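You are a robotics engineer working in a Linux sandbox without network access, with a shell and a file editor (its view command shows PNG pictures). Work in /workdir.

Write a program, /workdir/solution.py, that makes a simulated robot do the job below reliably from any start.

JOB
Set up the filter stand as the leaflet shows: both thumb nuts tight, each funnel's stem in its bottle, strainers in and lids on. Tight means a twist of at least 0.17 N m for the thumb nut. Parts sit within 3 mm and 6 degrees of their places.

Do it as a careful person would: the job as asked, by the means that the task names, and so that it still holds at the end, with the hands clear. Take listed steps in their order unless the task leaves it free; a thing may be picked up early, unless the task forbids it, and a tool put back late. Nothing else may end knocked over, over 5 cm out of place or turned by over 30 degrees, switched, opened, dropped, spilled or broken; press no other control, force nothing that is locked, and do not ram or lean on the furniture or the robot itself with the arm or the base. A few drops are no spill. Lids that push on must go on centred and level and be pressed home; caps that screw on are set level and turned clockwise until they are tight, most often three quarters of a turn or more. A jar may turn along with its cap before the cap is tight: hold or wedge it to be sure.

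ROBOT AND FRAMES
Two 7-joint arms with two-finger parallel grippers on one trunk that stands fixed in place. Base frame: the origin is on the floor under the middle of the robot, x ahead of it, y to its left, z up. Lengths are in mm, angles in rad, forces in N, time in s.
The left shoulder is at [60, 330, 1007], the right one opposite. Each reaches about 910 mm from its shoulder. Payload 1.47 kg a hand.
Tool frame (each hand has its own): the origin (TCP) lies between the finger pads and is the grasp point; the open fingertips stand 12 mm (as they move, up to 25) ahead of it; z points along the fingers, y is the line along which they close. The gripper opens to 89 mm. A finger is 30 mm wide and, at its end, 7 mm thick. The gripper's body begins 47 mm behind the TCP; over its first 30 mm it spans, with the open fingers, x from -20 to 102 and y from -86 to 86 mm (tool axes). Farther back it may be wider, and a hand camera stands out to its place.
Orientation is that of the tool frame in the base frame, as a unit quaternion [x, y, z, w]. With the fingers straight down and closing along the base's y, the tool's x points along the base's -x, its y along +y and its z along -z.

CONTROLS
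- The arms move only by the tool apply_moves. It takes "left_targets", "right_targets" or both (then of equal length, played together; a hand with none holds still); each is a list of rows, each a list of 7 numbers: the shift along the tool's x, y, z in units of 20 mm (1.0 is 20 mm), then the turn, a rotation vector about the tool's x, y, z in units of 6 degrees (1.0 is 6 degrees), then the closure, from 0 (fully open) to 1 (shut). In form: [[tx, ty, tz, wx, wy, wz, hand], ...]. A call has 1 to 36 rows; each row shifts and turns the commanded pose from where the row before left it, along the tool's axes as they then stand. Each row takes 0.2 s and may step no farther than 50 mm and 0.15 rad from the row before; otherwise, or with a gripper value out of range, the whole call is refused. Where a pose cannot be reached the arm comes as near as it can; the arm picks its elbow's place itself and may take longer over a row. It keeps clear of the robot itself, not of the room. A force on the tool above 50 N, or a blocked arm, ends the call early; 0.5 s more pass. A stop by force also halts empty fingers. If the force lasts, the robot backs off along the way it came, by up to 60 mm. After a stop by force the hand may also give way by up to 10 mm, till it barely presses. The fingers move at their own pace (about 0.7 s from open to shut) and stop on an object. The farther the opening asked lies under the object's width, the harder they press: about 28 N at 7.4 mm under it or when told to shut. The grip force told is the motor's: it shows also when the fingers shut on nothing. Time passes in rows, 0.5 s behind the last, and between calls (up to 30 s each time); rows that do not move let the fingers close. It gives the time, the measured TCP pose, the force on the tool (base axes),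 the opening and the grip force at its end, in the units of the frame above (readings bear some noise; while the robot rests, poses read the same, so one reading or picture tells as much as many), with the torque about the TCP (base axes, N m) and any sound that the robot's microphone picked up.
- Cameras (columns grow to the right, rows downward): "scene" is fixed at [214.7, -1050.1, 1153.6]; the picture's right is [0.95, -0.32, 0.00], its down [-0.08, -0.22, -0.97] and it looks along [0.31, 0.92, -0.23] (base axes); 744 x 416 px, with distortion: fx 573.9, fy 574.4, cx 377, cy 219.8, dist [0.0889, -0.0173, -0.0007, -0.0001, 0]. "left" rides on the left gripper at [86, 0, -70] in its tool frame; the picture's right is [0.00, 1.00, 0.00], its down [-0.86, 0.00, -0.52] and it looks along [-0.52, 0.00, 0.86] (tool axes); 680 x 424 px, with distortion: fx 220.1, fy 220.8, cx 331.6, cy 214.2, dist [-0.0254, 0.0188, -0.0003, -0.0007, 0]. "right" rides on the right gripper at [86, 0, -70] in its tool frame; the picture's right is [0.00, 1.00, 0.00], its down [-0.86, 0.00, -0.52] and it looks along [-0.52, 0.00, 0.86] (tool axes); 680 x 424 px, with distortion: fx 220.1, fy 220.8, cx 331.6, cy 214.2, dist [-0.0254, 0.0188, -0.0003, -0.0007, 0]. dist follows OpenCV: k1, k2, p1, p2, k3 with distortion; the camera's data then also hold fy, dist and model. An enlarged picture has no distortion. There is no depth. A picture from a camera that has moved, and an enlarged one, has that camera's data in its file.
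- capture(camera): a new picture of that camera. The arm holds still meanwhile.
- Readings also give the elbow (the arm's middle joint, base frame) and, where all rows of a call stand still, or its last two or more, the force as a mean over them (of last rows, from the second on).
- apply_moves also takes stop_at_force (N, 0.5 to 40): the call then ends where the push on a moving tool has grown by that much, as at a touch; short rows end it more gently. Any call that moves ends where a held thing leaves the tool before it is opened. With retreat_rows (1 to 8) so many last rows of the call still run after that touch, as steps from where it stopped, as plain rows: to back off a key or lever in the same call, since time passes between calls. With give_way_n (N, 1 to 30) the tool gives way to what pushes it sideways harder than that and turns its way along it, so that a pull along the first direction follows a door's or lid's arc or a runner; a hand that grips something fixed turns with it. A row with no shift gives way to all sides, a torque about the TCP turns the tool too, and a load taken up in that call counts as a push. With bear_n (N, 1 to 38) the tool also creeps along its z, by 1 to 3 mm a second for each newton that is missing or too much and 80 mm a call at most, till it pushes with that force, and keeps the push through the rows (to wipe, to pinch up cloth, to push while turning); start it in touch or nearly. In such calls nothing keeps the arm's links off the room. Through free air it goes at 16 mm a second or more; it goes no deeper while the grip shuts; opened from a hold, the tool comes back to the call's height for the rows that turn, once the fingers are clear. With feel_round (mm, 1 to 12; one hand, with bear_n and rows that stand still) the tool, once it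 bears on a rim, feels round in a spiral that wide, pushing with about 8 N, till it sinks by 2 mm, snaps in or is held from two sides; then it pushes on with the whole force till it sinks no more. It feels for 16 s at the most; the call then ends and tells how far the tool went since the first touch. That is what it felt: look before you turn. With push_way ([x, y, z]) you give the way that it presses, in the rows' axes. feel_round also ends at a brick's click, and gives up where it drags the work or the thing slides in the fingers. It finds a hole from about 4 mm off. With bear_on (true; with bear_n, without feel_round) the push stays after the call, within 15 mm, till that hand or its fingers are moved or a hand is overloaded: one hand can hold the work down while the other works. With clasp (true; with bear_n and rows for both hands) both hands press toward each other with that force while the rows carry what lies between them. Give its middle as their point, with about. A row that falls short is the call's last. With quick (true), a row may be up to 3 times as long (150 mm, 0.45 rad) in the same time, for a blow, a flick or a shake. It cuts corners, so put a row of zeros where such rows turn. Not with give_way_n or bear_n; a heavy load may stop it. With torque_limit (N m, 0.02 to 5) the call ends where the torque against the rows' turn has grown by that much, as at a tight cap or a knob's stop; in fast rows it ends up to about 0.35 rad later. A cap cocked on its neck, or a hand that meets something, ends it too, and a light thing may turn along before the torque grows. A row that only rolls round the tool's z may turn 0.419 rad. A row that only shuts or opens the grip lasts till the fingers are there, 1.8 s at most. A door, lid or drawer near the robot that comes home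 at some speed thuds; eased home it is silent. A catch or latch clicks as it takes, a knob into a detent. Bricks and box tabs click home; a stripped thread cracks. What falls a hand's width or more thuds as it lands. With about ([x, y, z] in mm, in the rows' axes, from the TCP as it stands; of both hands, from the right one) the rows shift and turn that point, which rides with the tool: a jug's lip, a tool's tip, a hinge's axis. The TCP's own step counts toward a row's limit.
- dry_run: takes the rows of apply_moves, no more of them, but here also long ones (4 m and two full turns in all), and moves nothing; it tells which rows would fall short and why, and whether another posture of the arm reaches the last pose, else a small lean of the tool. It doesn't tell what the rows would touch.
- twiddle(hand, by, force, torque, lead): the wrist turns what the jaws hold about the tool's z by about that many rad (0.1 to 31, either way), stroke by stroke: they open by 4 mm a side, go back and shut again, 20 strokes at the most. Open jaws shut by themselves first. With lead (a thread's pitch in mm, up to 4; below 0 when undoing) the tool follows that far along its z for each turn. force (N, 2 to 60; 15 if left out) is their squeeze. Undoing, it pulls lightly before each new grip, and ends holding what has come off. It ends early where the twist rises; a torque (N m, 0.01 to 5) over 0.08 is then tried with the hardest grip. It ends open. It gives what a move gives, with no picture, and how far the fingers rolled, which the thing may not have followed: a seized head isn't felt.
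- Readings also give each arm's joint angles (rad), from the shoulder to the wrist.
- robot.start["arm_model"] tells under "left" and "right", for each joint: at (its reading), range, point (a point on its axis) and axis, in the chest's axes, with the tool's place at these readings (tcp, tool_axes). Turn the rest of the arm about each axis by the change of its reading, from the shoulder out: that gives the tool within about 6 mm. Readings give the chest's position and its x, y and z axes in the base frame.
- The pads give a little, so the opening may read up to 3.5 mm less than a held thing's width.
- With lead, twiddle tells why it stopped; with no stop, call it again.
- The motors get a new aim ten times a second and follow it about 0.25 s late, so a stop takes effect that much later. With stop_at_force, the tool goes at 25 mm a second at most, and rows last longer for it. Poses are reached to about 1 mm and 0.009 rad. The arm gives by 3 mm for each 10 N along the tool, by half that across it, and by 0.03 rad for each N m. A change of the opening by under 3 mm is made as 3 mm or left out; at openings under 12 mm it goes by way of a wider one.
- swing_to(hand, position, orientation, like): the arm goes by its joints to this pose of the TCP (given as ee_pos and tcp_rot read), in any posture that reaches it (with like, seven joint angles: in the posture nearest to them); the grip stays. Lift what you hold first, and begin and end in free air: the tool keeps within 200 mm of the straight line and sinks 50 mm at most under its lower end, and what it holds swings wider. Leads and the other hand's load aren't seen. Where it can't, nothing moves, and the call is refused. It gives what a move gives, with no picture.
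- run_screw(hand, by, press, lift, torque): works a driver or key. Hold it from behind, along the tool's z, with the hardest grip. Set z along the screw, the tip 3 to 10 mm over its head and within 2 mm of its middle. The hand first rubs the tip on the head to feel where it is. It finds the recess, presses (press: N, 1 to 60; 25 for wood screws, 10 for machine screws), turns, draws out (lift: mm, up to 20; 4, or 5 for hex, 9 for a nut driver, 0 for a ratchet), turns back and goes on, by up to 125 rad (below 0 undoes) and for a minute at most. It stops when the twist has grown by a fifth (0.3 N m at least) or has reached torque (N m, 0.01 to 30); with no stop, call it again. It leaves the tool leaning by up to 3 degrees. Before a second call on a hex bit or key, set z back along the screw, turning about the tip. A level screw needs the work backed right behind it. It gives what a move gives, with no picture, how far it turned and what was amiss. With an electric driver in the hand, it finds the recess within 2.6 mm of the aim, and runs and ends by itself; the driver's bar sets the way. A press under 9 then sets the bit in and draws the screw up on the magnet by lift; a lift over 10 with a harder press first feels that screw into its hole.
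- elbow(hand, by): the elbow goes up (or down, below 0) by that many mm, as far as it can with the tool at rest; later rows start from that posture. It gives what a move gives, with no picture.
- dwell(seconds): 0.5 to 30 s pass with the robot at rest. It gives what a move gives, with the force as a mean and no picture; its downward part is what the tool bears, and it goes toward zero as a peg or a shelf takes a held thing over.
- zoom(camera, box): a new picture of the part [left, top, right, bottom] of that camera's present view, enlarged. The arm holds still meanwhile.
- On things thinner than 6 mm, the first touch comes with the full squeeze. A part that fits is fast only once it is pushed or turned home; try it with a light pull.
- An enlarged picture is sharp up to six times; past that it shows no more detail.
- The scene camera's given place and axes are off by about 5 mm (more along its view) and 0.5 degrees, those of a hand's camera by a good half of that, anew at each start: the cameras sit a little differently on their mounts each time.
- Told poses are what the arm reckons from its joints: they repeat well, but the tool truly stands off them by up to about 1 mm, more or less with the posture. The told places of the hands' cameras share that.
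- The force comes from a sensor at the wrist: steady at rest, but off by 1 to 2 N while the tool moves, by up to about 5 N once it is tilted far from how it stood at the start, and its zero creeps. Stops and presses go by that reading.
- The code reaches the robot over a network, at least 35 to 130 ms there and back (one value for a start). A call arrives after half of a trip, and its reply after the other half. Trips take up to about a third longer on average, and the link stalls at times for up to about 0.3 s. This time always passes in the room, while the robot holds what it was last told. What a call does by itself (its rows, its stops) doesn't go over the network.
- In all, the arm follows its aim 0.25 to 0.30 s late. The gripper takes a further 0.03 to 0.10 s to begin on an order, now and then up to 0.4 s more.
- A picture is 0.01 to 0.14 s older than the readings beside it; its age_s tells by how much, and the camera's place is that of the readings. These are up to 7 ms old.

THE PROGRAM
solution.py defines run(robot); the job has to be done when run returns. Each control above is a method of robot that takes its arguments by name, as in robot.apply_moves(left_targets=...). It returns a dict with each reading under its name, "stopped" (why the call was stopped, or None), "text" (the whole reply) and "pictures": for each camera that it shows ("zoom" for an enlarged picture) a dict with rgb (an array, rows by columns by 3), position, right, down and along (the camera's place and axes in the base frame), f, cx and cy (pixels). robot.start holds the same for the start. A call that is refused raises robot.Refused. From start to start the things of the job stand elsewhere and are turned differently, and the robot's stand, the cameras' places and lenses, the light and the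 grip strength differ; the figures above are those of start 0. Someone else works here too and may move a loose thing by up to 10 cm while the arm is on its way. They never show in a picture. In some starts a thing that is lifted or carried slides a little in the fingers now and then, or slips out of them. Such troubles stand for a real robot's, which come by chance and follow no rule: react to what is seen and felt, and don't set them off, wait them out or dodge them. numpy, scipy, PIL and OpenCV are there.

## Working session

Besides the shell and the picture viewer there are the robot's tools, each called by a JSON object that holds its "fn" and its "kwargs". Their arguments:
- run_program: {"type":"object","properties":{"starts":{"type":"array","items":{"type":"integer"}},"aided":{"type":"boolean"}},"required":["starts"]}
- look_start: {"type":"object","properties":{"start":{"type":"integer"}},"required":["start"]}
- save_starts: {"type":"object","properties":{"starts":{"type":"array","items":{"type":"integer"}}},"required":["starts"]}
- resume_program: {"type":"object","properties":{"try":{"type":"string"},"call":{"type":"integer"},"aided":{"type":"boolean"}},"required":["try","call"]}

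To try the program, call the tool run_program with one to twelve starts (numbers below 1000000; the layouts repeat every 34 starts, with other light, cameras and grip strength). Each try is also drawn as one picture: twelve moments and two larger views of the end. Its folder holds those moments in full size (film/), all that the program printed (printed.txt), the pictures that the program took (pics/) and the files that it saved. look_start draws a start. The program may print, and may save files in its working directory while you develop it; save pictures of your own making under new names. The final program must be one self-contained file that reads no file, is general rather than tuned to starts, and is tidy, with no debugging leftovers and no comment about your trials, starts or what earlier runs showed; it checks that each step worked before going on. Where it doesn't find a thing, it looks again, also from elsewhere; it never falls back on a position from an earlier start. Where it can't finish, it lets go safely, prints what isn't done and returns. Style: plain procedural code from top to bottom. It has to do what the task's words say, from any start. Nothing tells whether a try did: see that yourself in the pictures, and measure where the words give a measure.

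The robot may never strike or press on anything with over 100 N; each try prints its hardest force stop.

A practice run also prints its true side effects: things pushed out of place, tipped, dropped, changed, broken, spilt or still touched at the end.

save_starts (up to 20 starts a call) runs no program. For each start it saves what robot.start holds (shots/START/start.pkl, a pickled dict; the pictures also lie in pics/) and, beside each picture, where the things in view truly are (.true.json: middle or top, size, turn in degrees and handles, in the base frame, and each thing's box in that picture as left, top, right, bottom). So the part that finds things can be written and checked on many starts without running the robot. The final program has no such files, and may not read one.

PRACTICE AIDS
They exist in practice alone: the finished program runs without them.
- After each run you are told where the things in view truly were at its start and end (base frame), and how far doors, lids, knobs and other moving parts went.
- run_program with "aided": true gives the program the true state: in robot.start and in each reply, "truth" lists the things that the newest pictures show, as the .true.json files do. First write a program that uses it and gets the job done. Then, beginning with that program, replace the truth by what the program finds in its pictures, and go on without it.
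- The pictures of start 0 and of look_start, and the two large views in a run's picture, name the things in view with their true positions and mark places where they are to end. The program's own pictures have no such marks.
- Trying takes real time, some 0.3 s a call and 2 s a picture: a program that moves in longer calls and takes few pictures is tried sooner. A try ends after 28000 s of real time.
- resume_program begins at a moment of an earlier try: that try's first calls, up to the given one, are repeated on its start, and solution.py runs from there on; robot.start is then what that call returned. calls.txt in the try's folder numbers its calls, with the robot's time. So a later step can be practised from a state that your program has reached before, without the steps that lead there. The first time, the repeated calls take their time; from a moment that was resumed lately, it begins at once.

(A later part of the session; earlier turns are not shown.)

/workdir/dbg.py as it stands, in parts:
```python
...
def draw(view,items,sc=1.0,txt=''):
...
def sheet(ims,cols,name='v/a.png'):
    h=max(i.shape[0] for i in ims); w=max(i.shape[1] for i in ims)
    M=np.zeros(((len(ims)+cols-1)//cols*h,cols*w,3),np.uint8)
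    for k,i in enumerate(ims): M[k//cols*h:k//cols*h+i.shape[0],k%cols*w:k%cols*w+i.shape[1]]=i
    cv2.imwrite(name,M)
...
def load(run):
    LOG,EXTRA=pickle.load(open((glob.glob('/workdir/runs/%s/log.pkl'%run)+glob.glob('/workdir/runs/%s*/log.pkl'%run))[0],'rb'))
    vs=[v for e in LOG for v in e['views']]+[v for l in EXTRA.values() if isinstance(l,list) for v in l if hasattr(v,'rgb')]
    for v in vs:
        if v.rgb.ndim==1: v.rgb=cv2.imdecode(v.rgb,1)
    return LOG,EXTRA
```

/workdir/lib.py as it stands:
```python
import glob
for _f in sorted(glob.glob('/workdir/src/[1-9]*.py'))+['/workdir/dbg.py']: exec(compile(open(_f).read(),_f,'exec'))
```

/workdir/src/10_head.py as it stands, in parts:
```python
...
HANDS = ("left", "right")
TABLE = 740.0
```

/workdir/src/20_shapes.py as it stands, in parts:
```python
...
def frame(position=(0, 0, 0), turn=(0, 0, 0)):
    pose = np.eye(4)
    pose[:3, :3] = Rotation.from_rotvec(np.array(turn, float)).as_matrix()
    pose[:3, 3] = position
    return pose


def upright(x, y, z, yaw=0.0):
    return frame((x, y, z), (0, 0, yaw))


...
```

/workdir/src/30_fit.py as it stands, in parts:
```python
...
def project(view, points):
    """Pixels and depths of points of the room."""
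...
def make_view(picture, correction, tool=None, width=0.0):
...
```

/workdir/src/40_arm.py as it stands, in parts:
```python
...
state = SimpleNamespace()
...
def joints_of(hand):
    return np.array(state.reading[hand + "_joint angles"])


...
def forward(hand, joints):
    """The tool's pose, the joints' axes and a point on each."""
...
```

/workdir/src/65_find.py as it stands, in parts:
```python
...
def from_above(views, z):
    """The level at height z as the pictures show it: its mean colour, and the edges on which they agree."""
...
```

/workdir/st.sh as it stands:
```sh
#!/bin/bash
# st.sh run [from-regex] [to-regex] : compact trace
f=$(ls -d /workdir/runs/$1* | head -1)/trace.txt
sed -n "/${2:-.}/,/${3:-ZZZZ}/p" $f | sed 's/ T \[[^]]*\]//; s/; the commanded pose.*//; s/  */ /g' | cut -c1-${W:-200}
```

{"fn": "run_program", "kwargs": {"starts": [28,29,30,31,23], "aided": true}}

```text
start 28: the program ran to its end; ended at 270 s after 204 calls; force stops 0; side effects: none; picture: runs/022_start28/film.png
truly, at the start (base frame, mm): filter stand base middle [613.0, 147.0, 752.0], turned -91.0 degrees; funnel bridge middle [484.0, 88.0, 756.0], turned -90.0 degrees; square post middle [626.0, -60.0, 831.0], turned -98.0 degrees; catch bottle middle [475.0, -163.0, 786.0], turned 34.0 degrees; plastic funnel middle [726.0, 197.0, 781.0], turned -93.0 degrees; cone strainer middle [701.0, 510.0, 765.0], turned 127.0 degrees; strainer lid middle [536.0, 402.0, 754.0], turned 177.0 degrees; square post middle [617.0, -120.0, 831.0], turned -98.0 degrees; catch bottle middle [482.0, -67.0, 786.0], turned 63.0 degrees; plastic funnel middle [786.0, 350.0, 781.0], turned 102.0 degrees; cone strainer middle [543.0, 479.0, 765.0], turned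 -104.0 degrees; strainer lid middle [504.0, 264.0, 754.0], turned -170.0 degrees; thumb nut middle [579.0, -54.0, 772.0], turned -98.0 degrees; thumb nut middle [571.0, -113.0, 772.0], turned -98.0 degrees; post block middle [600.0, -87.0, 756.0], turned -98.0 degrees; bridge rest middle [484.0, 88.0, 745.0], turned -90.0 degrees
truly, at the end (base frame, mm): filter stand base middle [613.0, 147.0, 752.0], turned -91.0 degrees; funnel bridge middle [484.0, 92.0, 756.0], turned -91.0 degrees; square post middle [626.0, -60.0, 831.0], turned -98.0 degrees; catch bottle middle [475.0, -164.0, 786.0], turned 34.0 degrees; plastic funnel middle [736.0, 183.0, 756.0], turned 25.0 degrees; cone strainer middle [696.0, 601.0, 765.0], turned -98.0 degrees; strainer lid middle [536.0, 402.0, 754.0], turned 177.0 degrees; square post middle [677.0, -69.0, 747.0], turned -13.0 degrees; catch bottle middle [492.0, -101.0, 763.0], turned -164.0 degrees; plastic funnel middle [842.0, 401.0, 781.0], turned 163.0 degrees; cone strainer middle [451.0, 464.0, 765.0], turned -83.0 degrees; strainer lid middle [532.0, 282.0, 754.0], turned 138.0 degrees; thumb nut middle [579.0, -54.0, 772.0], turned -98.0 degrees; thumb nut middle [571.0, -113.0, 772.0], turned -98.0 degrees; tube connector middle [470.0, -363.0, 746.0], turned 180.0 degrees; tube connector middle [507.0, -341.0, 746.0], turned 180.0 degrees
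@49 gen nut no grip reaches the nut and its place
@118 gen funnel the funnel is not where it was seen
@143 gen strainer the left hand met something
ck 204 forced 1
[('funnel', [736, 183, 756], 70), ('strainer', [696, 601, 765], 180), ('post', [677, -69, 747], 90), ('bottle', [492, -101, 763], 90), ('funnel', [842, 401, 781], 180), ('strainer', [451, 464, 765], 180)]

start 29: the program ran to its end; ended at 210 s after 157 calls; force stops 0; side effects: none; picture: runs/022_start29/film.png
truly, at the start (base frame, mm): filter stand base middle [618.0, 83.0, 752.0], turned -153.0 degrees; funnel bridge middle [423.0, 42.0, 756.0], turned 71.0 degrees; square post middle [730.0, -77.0, 831.0], turned -90.0 degrees; catch bottle middle [587.0, -161.0, 786.0], turned 44.0 degrees; plastic funnel middle [474.0, 462.0, 781.0], turned -77.0 degrees; cone strainer middle [570.0, 340.0, 803.0], turned -90.0 degrees; strainer lid middle [795.0, 352.0, 754.0], turned 158.0 degrees; square post middle [730.0, -137.0, 831.0], turned -90.0 degrees; catch bottle middle [587.0, -251.0, 786.0], turned 141.0 degrees; plastic funnel middle [384.0, 241.0, 781.0], turned 136.0 degrees; cone strainer middle [574.0, 443.0, 765.0], turned -149.0 degrees; strainer lid middle [480.0, 295.0, 754.0], turned -59.0 degrees; thumb nut middle [683.0, -77.0, 772.0], turned -90.0 degrees; thumb nut middle [683.0, -137.0, 772.0], turned -90.0 degrees; bridge rest middle [450.0, 50.0, 745.0], turned -90.0 degrees; funnel rack middle [610.0, 300.0, 779.0], turned -90.0 degrees
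truly, at the end (base frame, mm): filter stand base middle [618.0, 83.0, 752.0], turned -153.0 degrees; funnel bridge middle [423.0, 42.0, 756.0], turned 71.0 degrees; square post middle [673.0, -7.0, 747.0], turned -109.0 degrees; catch bottle middle [582.0, -188.0, 786.0], turned 32.0 degrees; plastic funnel middle [386.0, 523.0, 781.0], turned -174.0 degrees; cone strainer middle [569.0, 340.0, 803.0], turned -110.0 degrees; strainer lid middle [795.0, 352.0, 754.0], turned 158.0 degrees; square post middle [730.0, -137.0, 831.0], turned -90.0 degrees; catch bottle middle [587.0, -251.0, 786.0], turned 141.0 degrees; plastic funnel middle [463.0, 193.0, 756.0], turned 98.0 degrees; cone strainer middle [627.0, 415.0, 755.0], turned 71.0 degrees; strainer lid middle [493.0, 269.0, 755.0], turned -94.0 degrees; thumb nut middle [683.0, -77.0, 772.0], turned -90.0 degrees; thumb nut middle [683.0, -137.0, 772.0], turned -90.0 degrees; tube connector middle [457.0, -391.0, 746.0], turned 180.0 degrees; tube connector middle [420.0, -413.0, 746.0], turned 180.0 degrees
@54 gen nut no grip reaches the nut and its place
ck 157 forced 1
[('post', [673, -7, 747], 90), ('bottle', [582, -188, 786], 50), ('funnel', [386, 523, 781], 180), ('funnel', [463, 193, 756], 70), ('strainer', [627, 415, 755], 58), ('lid', [493, 269, 755], 138)]

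start 30: the program ran to its end; ended at 237 s after 168 calls; force stops 0; side effects: none; picture: runs/022_start30/film.png
truly, at the start (base frame, mm): filter stand base middle [630.0, 8.0, 752.0], turned -87.0 degrees; funnel bridge middle [493.0, 62.0, 755.0], turned -75.0 degrees; square post middle [751.0, -202.0, 831.0], turned -127.0 degrees; catch bottle middle [565.0, -300.0, 786.0], turned -55.0 degrees; plastic funnel middle [675.0, 420.0, 781.0], turned 170.0 degrees; cone strainer middle [631.0, 292.0, 803.0], turned -89.0 degrees; strainer lid middle [535.0, 259.0, 754.0], turned 27.0 degrees; square post middle [715.0, -250.0, 831.0], turned -127.0 degrees; catch bottle middle [590.0, -180.0, 786.0], turned 164.0 degrees; plastic funnel middle [764.0, 104.0, 781.0], turned -159.0 degrees; cone strainer middle [875.0, 232.0, 765.0], turned 68.0 degrees; strainer lid middle [445.0, 261.0, 754.0], turned 136.0 degrees; thumb nut middle [714.0, -174.0, 772.0], turned -127.0 degrees; thumb nut middle [677.0, -222.0, 772.0], turned -127.0 degrees; bridge rest middle [492.0, 17.0, 745.0], turned -93.0 degrees; funnel rack middle [672.0, 253.0, 779.0], turned -89.0 degrees
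truly, at the end (base frame, mm): filter stand base middle [630.0, 8.0, 752.0], turned -87.0 degrees; funnel bridge middle [493.0, 62.0, 755.0], turned -75.0 degrees; square post middle [686.0, -255.0, 773.0], turned 133.0 degrees; catch bottle middle [565.0, -300.0, 786.0], turned -55.0 degrees; plastic funnel middle [658.0, 417.0, 756.0], turned 108.0 degrees; cone strainer middle [646.0, 284.0, 829.0], turned -113.0 degrees; strainer lid middle [535.0, 259.0, 754.0], turned 27.0 degrees; square post middle [715.0, -251.0, 831.0], turned -127.0 degrees; catch bottle middle [692.0, -121.0, 764.0], turned 129.0 degrees; plastic funnel middle [720.0, 74.0, 756.0], turned 70.0 degrees; cone strainer middle [739.0, 306.0, 755.0], turned -71.0 degrees; strainer lid middle [488.0, 239.0, 755.0], turned 152.0 degrees; thumb nut middle [713.0, -174.0, 772.0], turned -127.0 degrees; thumb nut middle [677.0, -222.0, 772.0], turned -127.0 degrees; tube connector middle [507.0, -441.0, 746.0], turned 180.0 degrees; tube connector middle [470.0, -463.0, 746.0], turned 180.0 degrees
@52 gen nut no grip reaches the nut and its place
ck 168 forced 1
[('bridge', [493, 62, 755], 2), ('post', [686, -255, 773], 90), ('funnel', [658, 417, 756], 70), ('strainer', [646, 284, 829], 92), ('bottle', [692, -121, 764], 90), ('funnel', [720, 74, 756], 71), ('strainer', [739, 306, 755], 58), ('lid', [488, 239, 755], 4)]

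start 31: the program crashed; ended at 96 s after 70 calls; force stops 0; side effects: none; picture: runs/022_start31/film.png
truly, at the start (base frame, mm): filter stand base middle [679.0, -25.0, 752.0], turned -11.0 degrees; funnel bridge middle [498.0, -53.0, 756.0], turned -86.0 degrees; square post middle [737.0, -240.0, 831.0], turned -71.0 degrees; catch bottle middle [473.0, -219.0, 786.0], turned 11.0 degrees; plastic funnel middle [716.0, 123.0, 781.0], turned 89.0 degrees; cone strainer middle [488.0, 272.0, 765.0], turned -114.0 degrees; strainer lid middle [640.0, 107.0, 754.0], turned -1.0 degrees; square post middle [757.0, -297.0, 831.0], turned -71.0 degrees; catch bottle middle [571.0, -348.0, 786.0], turned -47.0 degrees; plastic funnel middle [700.0, 210.0, 791.0], turned -90.0 degrees; cone strainer middle [809.0, 323.0, 765.0], turned 74.0 degrees; strainer lid middle [472.0, 108.0, 754.0], turned -21.0 degrees; thumb nut middle [693.0, -255.0, 772.0], turned -71.0 degrees; thumb nut middle [712.0, -312.0, 772.0], turned -71.0 degrees; funnel rack middle [660.0, 250.0, 779.0], turned -90.0 degrees; bridge rest middle [498.0, -53.0, 745.0], turned -86.0 degrees
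truly, at the end (base frame, mm): filter stand base middle [679.0, -25.0, 752.0], turned -11.0 degrees; funnel bridge middle [498.0, -53.0, 756.0], turned -86.0 degrees; square post middle [737.0, -240.0, 831.0], turned -71.0 degrees; catch bottle middle [114.0, -181.0, 69.0], turned 93.0 degrees; plastic funnel middle [716.0, 123.0, 781.0], turned 89.0 degrees; cone strainer middle [488.0, 272.0, 765.0], turned -114.0 degrees; strainer lid middle [640.0, 107.0, 754.0], turned -1.0 degrees; square post middle [757.0, -297.0, 831.0], turned -71.0 degrees; catch bottle middle [571.0, -348.0, 786.0], turned -47.0 degrees; plastic funnel middle [700.0, 210.0, 791.0], turned -90.0 degrees; cone strainer middle [809.0, 323.0, 765.0], turned 74.0 degrees; strainer lid middle [472.0, 108.0, 754.0], turned -21.0 degrees; thumb nut middle [717.0, -226.0, 772.0], turned -109.0 degrees; thumb nut middle [712.0, -312.0, 772.0], turned -71.0 degrees; post block middle [726.0, -275.0, 756.0], turned -71.0 degrees; citrus feed bottle middle [675.0, -455.0, 795.0], turned -90.0 degrees
@68 gen post the right hand did not get there
Traceback (most recent call last):
  File "solution.py", line 1435, in run
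    hand,_=grip(part,part.pose)
           ~~~~^^^^^^^^^^^^^^^^
  File "solution.py", line 1148, in grip
    travel(hand, within_reach(hand, shifted(pick, (rise_over(kind) + 25) * UP), 633))
    ~~~~~~^^^^^^^^^^^^^^^^^^^^^^^^^^^^^^^^^^^^^^^^^^^^^^^^^^^^^^^^^^^^^^^^^^^^^^^^^^^
  File "solution.py", line 698, in travel
    glide(hand, poses[done:stop])
    ~~~~~^^^^^^^^^^^^^^^^^^^^^^^^
  File "solution.py", line 536, in glide
    raise Trouble(f"the {hand} hand did not get there")
<run_path>.Trouble: the right hand did not get there

During handling of the above exception, another exception occurred:

Traceback (most recent call last):
  File "solution.py", line 1447, in run
    print('gen',kind,t); state.held[state.busy]=None; free_hands()
                                                      ~~~~~~~~~~^^
  File "solution.py", line 1317, in free_hands
    slide(hand, within_reach(hand, shifted(state.aim[hand], 60 * UP), 633), 10)
    ~~~~~^^^^^^^^^^^^^^^^^^^^^^^^^^^^^^^^^^^^^^^^^^^^^^^^^^^^^^^^^^^^^^^^^^^^^^
  File "solution.py", line 541, in slide
    glide(hand, between(hand, state.aim[hand], goal, step, 0.1), **options)
    ~~~~~^^^^^^^^^^^^^^^^^^^^^^^^^^^^^^^^^^^^^^^^^^^^^^^^^^^^^^^^^^^^^^^^^^
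  File "solution.py", line 536, in glide
    raise Trouble(f"the {hand} hand did not get there")
<run_path>.Trouble: the right hand did not get there

start 23: the program ran to its end; ended at 265 s after 177 calls; force stops 0; side effects: none; picture: runs/022_start23/film.png
truly, at the start (base frame, mm): filter stand base middle [552.0, -13.0, 752.0], turned -89.0 degrees; funnel bridge middle [403.0, -43.0, 755.0], turned -100.0 degrees; square post middle [629.0, -211.0, 831.0], turned -62.0 degrees; catch bottle middle [415.0, -240.0, 786.0], turned 20.0 degrees; plastic funnel middle [604.0, 279.0, 791.0], turned -90.0 degrees; cone strainer middle [480.0, 410.0, 765.0], turned 40.0 degrees; strainer lid middle [396.0, 364.0, 754.0], turned -94.0 degrees; square post middle [657.0, -264.0, 831.0], turned -62.0 degrees; catch bottle middle [503.0, -175.0, 786.0], turned -93.0 degrees; plastic funnel middle [687.0, 125.0, 781.0], turned 3.0 degrees; cone strainer middle [672.0, 43.0, 765.0], turned 57.0 degrees; strainer lid middle [386.0, 175.0, 754.0], turned -174.0 degrees; thumb nut middle [588.0, -232.0, 772.0], turned -62.0 degrees; thumb nut middle [615.0, -286.0, 772.0], turned -62.0 degrees; funnel rack middle [564.0, 238.0, 779.0], turned -90.0 degrees; post block middle [624.0, -247.0, 756.0], turned -62.0 degrees
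truly, at the end (base frame, mm): filter stand base middle [552.0, -13.0, 752.0], turned -89.0 degrees; funnel bridge middle [403.0, -43.0, 755.0], turned -100.0 degrees; square post middle [665.0, -170.0, 747.0], turned 25.0 degrees; catch bottle middle [366.0, -247.0, 764.0], turned 83.0 degrees; plastic funnel middle [578.0, 306.0, 835.0], turned -92.0 degrees; cone strainer middle [369.0, 431.0, 765.0], turned 92.0 degrees; strainer lid middle [396.0, 364.0, 754.0], turned -94.0 degrees; square post middle [657.0, -264.0, 831.0], turned -62.0 degrees; catch bottle middle [503.0, -175.0, 786.0], turned -93.0 degrees; plastic funnel middle [768.0, 234.0, 756.0], turned 123.0 degrees; cone strainer middle [723.0, 213.0, 759.0], turned -73.0 degrees; strainer lid middle [379.0, 184.0, 754.0], turned 151.0 degrees; thumb nut middle [588.0, -232.0, 772.0], turned -62.0 degrees; thumb nut middle [615.0, -286.0, 772.0], turned -62.0 degrees; tube connector middle [407.0, -441.0, 746.0], turned 180.0 degrees; citrus feed bottle middle [575.0, -455.0, 795.0], turned -90.0 degrees
@56 gen nut no grip reaches the nut and its place
ck 177 forced 1
[('bridge', [403, -43, 755], 2), ('post', [665, -170, 747], 90), ('bottle', [366, -247, 764], 90), ('funnel', [578, 306, 835], 71), ('strainer', [369, 431, 765], 180), ('funnel', [768, 234, 756], 71), ('strainer', [723, 213, 759], 69)]
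```

```bash
cd /workdir && W=260 ./st.sh 022_start31 '#5[89] ' | head -24; echo; W=220 ./st.sh 022_start28 '#13[6-9] ' '#14[5] ' | head -16
```

```text
 #58 79s run r 4 [686.5, -264.6, 838.2] F [0.7, -0.2, -0.4] w 24.8 24.7 Ey -280 J [ 0.4 0.6 -0.4 1.9 1.3 0.8 -1.9] 
 #59 81s run r 10 [680.3, -242.1, 862.1] F [1.8, -0.2, 0.1] w 24.8 24.7 Ey -271 J [ 0.5 0.4 -0.4 2.2 2.8 0.7 -2.8] 
 #60 83s set_opening r 3 [680.3, -241.8, 862.0] F [1.4, -0.4, 0.2] w 44.0 0.1 Ey -271 J [ 0.5 0.4 -0.4 2.2 2.8 0.7 -2.8] 
 #61 84s run r 4 [679.7, -241.6, 932.6] F [1.7, -0.2, 0.2] w 44.0 0.0 Ey -288 J [ 0.5 0.3 -0.4 2.1 2.7 0.5 -2.7] 
 grip right tilt 16 along 0 head -71 -71 0.1s
 #62 86s travel r 3 [684.0, -242.0, 949.8] F [1.6, -0.2, -0.2] w 30.0 0.2 Ey -279 J [ 0.6 0.3 -0.5 2. 2.9 0.3 -2.8] 
 #63 87s travel r 3 [693.2, -240.8, 952.3] F [1.0, 0.2, -0.2] w 30.0 0.0 Ey -214 J [ 1. 0.5 -0.8 1.8 3.1 -0. -2.6] 
 #64 88s travel r 3 [702.0, -240.7, 956.1] F [0.9, -0.4, 0.0] w 30.0 0.0 Ey -193 J [ 0.9 0.7 -0.8 1.4 3.1 -0.4 -2.4] 
 #65 90s swivel r 0 [702.3, -240.5, 956.1] F [0.8, -0.4, 0.2] w 30.0 0.0 Ey -215 J [ 0.7 0.6 -0.4 1.5 2.5 -0.5 -2. ] 
 #66 91s swivel r 0 [702.0, -241.3, 955.5] F [1.1, -0.3, -0.1] w 30.0 0.1 Ey -232 J [ 0.6 0.6 -0.2 1.5 2.3 -0.5 -1.8] 
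 #67 92s swivel r 0 [701.9, -240.7, 956.1] F [1.0, -0.4, 0.0] w 30.0 0.1 Ey -251 J [ 0.4 0.5 0. 1.6 2.1 -0.6 -1.6] 
 #68 93s travel r 7 [713.0, -240.0, 960.5] F [0.9, -0.1, 0.0] w 30.0 0.0 Ey -232 J [ 0.3 1.1 0.3 0.5 2.3 -1.3 -2. ] ['right hand out of reach, approached as far as the arm can: row 4 (row 4: the arm is stretched; short by 5.0 mm and 0.14 rad)']
!! gen post the right hand did not get there
 #69 94s set_opening r 2 [713.1, -239.8, 960.7] F [0.8, 0.1, 0.1] w 36.0 0.0 Ey -232 J [ 0.3 1.1 0.3 0.5 2.3 -1.3 -2. ] 
 #70 96s free_hands r 7 [711.8, -239.2, 971.8] F [1.3, -0.3, 0.0] w 36.0 0.0 Ey -241 J [ 0.2 1.1 0.8 0.5 1.8 -1.4 -1.9] ['right hand out of reach, approached as far as the arm can: row 2 (row 2: the arm is stretched; short by 9.0 mm and 0.0 rad)']

 #136 186s grip l 2 [700.3, 513.3, 819.0] F [0.3, 0.0, -0.3] w 70.0 0.0 Ey 337 J [ 0.1 0.9 -0.6 1.2 0.5 1.1 -1.6] 
 #137 188s grip l 5 [700.5, 511.8, 804.2] F [0.2, -0.3, -0.2] w 70.0 0.1 Ey 337 J [ 0.1 0.9 -0.6 1.2 0.5 1.1 -1.6] 
 fit37 @138 seen_loose strainer [699.85 512.81 740. ] r[0. 0. 0.] d [-0.1 0. 0. ] s 0.35 n 590
 #139 189s settle l 2 [700.5, 511.9, 804.3] F [0.2, -0.2, -0.1] w 70.0 0.1 Ey 337 J [ 0.1 0.9 -0.6 1.2 0.5 1.1 -1.6] 
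 #140 190s settle l 2 [699.4, 512.5, 804.1] F [0.1, -0.3, -0.2] w 70.0 0.1 Ey 337 J [ 0.1 0.9 -0.6 1.2 0.5 1.1 -1.6] 
 #141 192s set_opening l 4 [699.8, 513.2, 804.5] F [-0.1, -0.1, 2.1] w 53.6 27.2 Ey 336 J [ 0.1 0.9 -0.6 1.2 0.5 1.1 -1.6] 
 #142 194s run l 4 [699.6, 512.8, 844.2] F [0.3, -0.3, -0.3] w 53.6 27.6 Ey 339 J [ 0.1 0.9 -0.6 1.2 0.5 1.2 -1.6] 
 #143 196s run l 8 [716.6, 504.1, 845.6] F [0.2, -0.3, -0.6] w 53.6 27.3 Ey 405 J [-0.2 0.9 -0.3 1.1 0.7 1.3 -1.9] ['the left wrist leant on something, up to 17 N', 'stopped in row 8 (left hand): the arm was blocked (han
!! gen strainer the left hand met something
 #144 197s set_opening l 2 [716.6, 504.3, 845.5] F [0.4, -0.1, -0.4] w 59.6 0.1 Ey 405 J [-0.2 0.9 -0.3 1.1 0.7 1.3 -1.9] 
 #145 199s free_hands l 7 [716.6, 504.2, 905.2] F [0.2, -0.1, -0.7] w 59.6 0.0 Ey 408 J [-0.2 0.9 -0.3 1. 0.7 1.4 -1.9] ['the left wrist leant on something, up to 10 N']
```

```bash
cd /workdir && cat > t23.py <<'E'
from lib import *
ims=[]
for r in ['021_start24','022_start28','022_start29','022_start30','022_start23','021_start26']:
    LOG,EX=load(r); V=EX['lost']
    c,e=from_above(V,TABLE+20)
    im=np.clip(np.exp(c)*200,0,255).astype(np.uint8)[...,::-1]
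    im=np.ascontiguousarray(np.rot90(im[::-1],1)[:, ::1]); ims.append(im[:, ::-1][:, ::-1])
sheet(ims,2)
E
python3 t23.py
```

```text
(no output)
```

View /workdir/v/a.png

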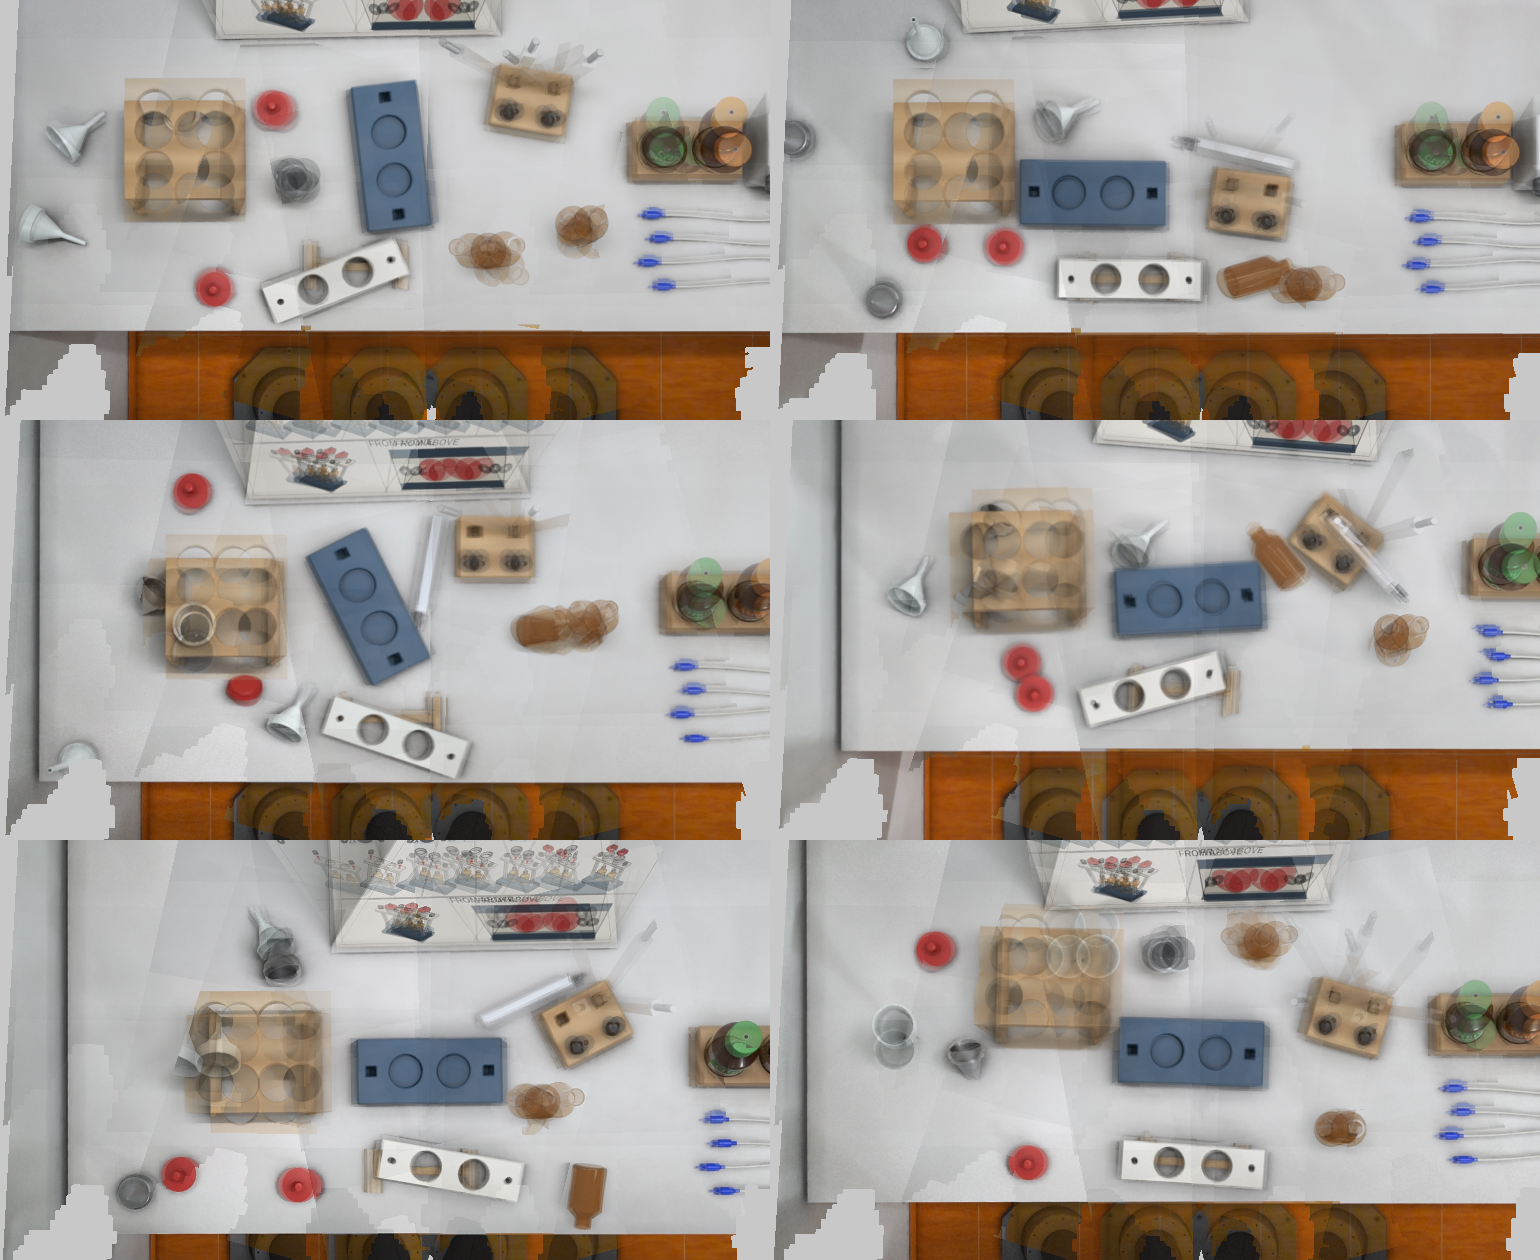

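```bash
cd /workdir && grep -n 'strainer\|grip ' runs/021_start24/trace.txt | sed -n '1,200p' | cut -c1-170 | grep -A12 -m1 'seen_loose strainer' | head -20; cat > t24.py <<'E'
from lib import *
LOG,EX=load('021_start24')
i=[k for k,e in enumerate(LOG) if e['kind']=='strainer' and len(e['views'])==1][0]
V=EX['lost']
P=upright(728,362,791)@frame(turn=(np.pi,0,0))
ims=[draw(LOG[i]['views'][0],[],0.7,'close')]+[draw(V[k],[('strainer',P)] if k==5 else [],0.7,str(k)) for k in (2,3,4,5,6)]
sheet(ims,3)
E
python3 t24.py
```

```text
172:  fit39 @160 seen_loose strainer [804.88 377.96 740.  ] r[0. 0. 0.] d [-3.4 -3.2  0. ] s 0.11 n 632
180:  fit40 @164 find strainer [865.52 201.9  740.  ] r[0. 0. 0.] d [-3.   0.4  0. ] s 0.13 n 1200
183:  fit41 @164 find strainer [865.52 201.9  740.  ] r[0. 0. 0.] d [-3.   0.4  0. ] s 0.13 n 1200
184:  fit42 @174 find strainer [327.76   8.68 740.  ] r[0. 0. 0.] d [-3.7  0.7  0. ] s 0.08 n 984
185:  fit43 @177 find strainer [615.24 311.23 778.  ] r[0. 0. 0.] d [-1.3  3.2  0. ] s 0.12 n 1509
186:  fit44 @176 find strainer [ 722.23 -107.07  740.  ] r[0. 0. 0.] d [-0.8 -1.1  0. ] s 0.09 n 1554
187:  fit45 @177 find strainer [331.65 263.66 740.  ] r[0. 0. 0.] d [-4.3 -2.3  0. ] s 0.07 n 1059
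191:  fit46 @184 find strainer [335.24 -10.41 740.  ] r[0. 0. 0.] d [ 0.7 -0.4  0. ] s 0.08 n 1029
192:  fit47 @184 find strainer [ 666.8  -337.82  740.  ] r[0. 0. 0.] d [-0.7 -0.8  0. ] s 0.12 n 1635
193:  fit48 @180 find strainer [865.61 201.82 740.  ] r[0. 0. 0.] d [-2.9  1.8  0. ] s 0.11 n 1821
194:  fit49 @177 find strainer [615.24 311.23 778.  ] r[0. 0. 0.] d [-1.3  3.2  0. ] s 0.12 n 1509
195:  fit50 @184 find strainer [308.6  -51.99 740.  ] r[0. 0. 0.] d [-1.9  0.   0. ] s 0.11 n 624
198:  fit51 @184 find strainer [335.24 -10.41 740.  ] r[0. 0. 0.] d [ 0.7 -0.4  0. ] s 0.08 n 1029
```

View /workdir/v/a.png

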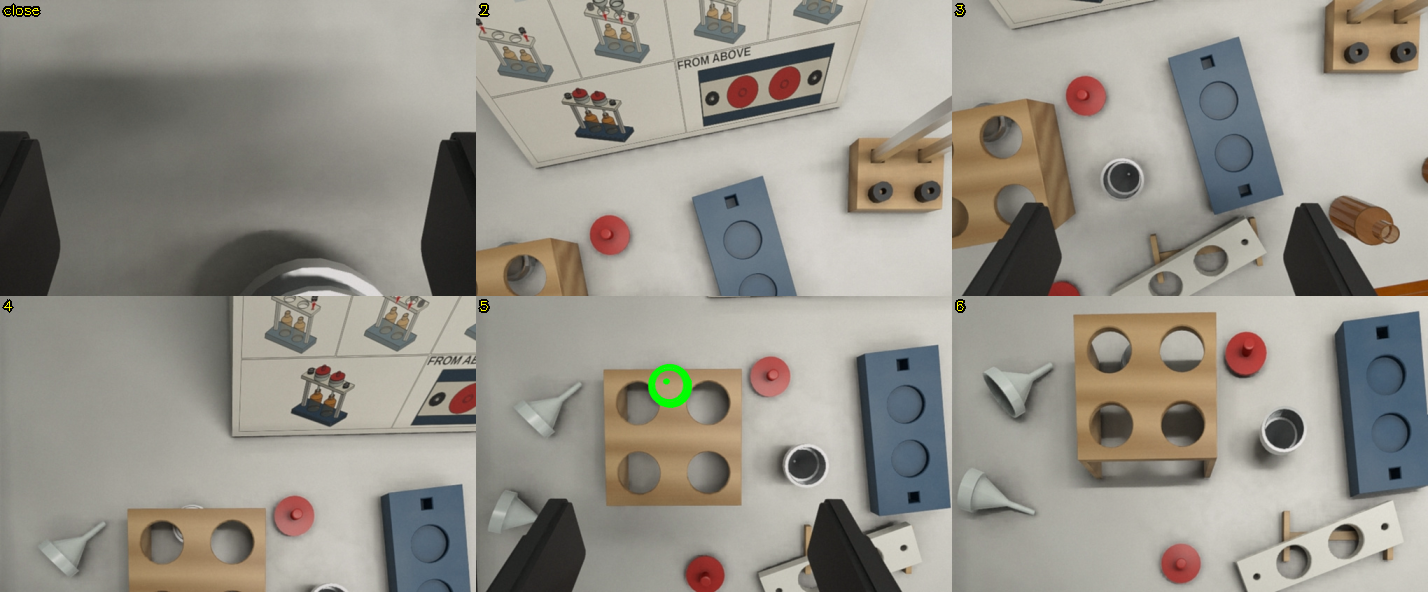

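```bash
cd /workdir && cat > t25.py <<'E'
from lib import *
ims=[]
for s in (0,3,7,12):
    d=pickle.load(open('shots/%d/start.pkl'%s,'rb'))
    state.model=d['arm_model']; state.chest=np.array(d['chest position']); state.reading=d
    v=make_view(d['pictures']['scene'],np.eye(4)); im=cv2.resize(v.rgb[...,::-1].copy(),None,fx=2,fy=2,interpolation=cv2.INTER_CUBIC)
    for h in HANDS:
        pose,ax,pt=forward(h,joints_of(h))
        for p,r in [(pt[5],50),(pt[6],45),(pt[6]-97*pose[:3,2],50),(pt[3],60),((pt[3]+pt[5])/2,60),(pt[5]+60*ax[5],8),(pt[5]-60*ax[5],4)]:
            uv,dep=project(v,p[None]); cv2.circle(im,tuple((uv[0]*2).astype(int).tolist()),int(2*r*v.fx/dep[0]),(0,255,0),1)
    ims.append(im[:450,:900])
sheet(ims,2)
E
python3 t25.py
```

```text
(no output)
```

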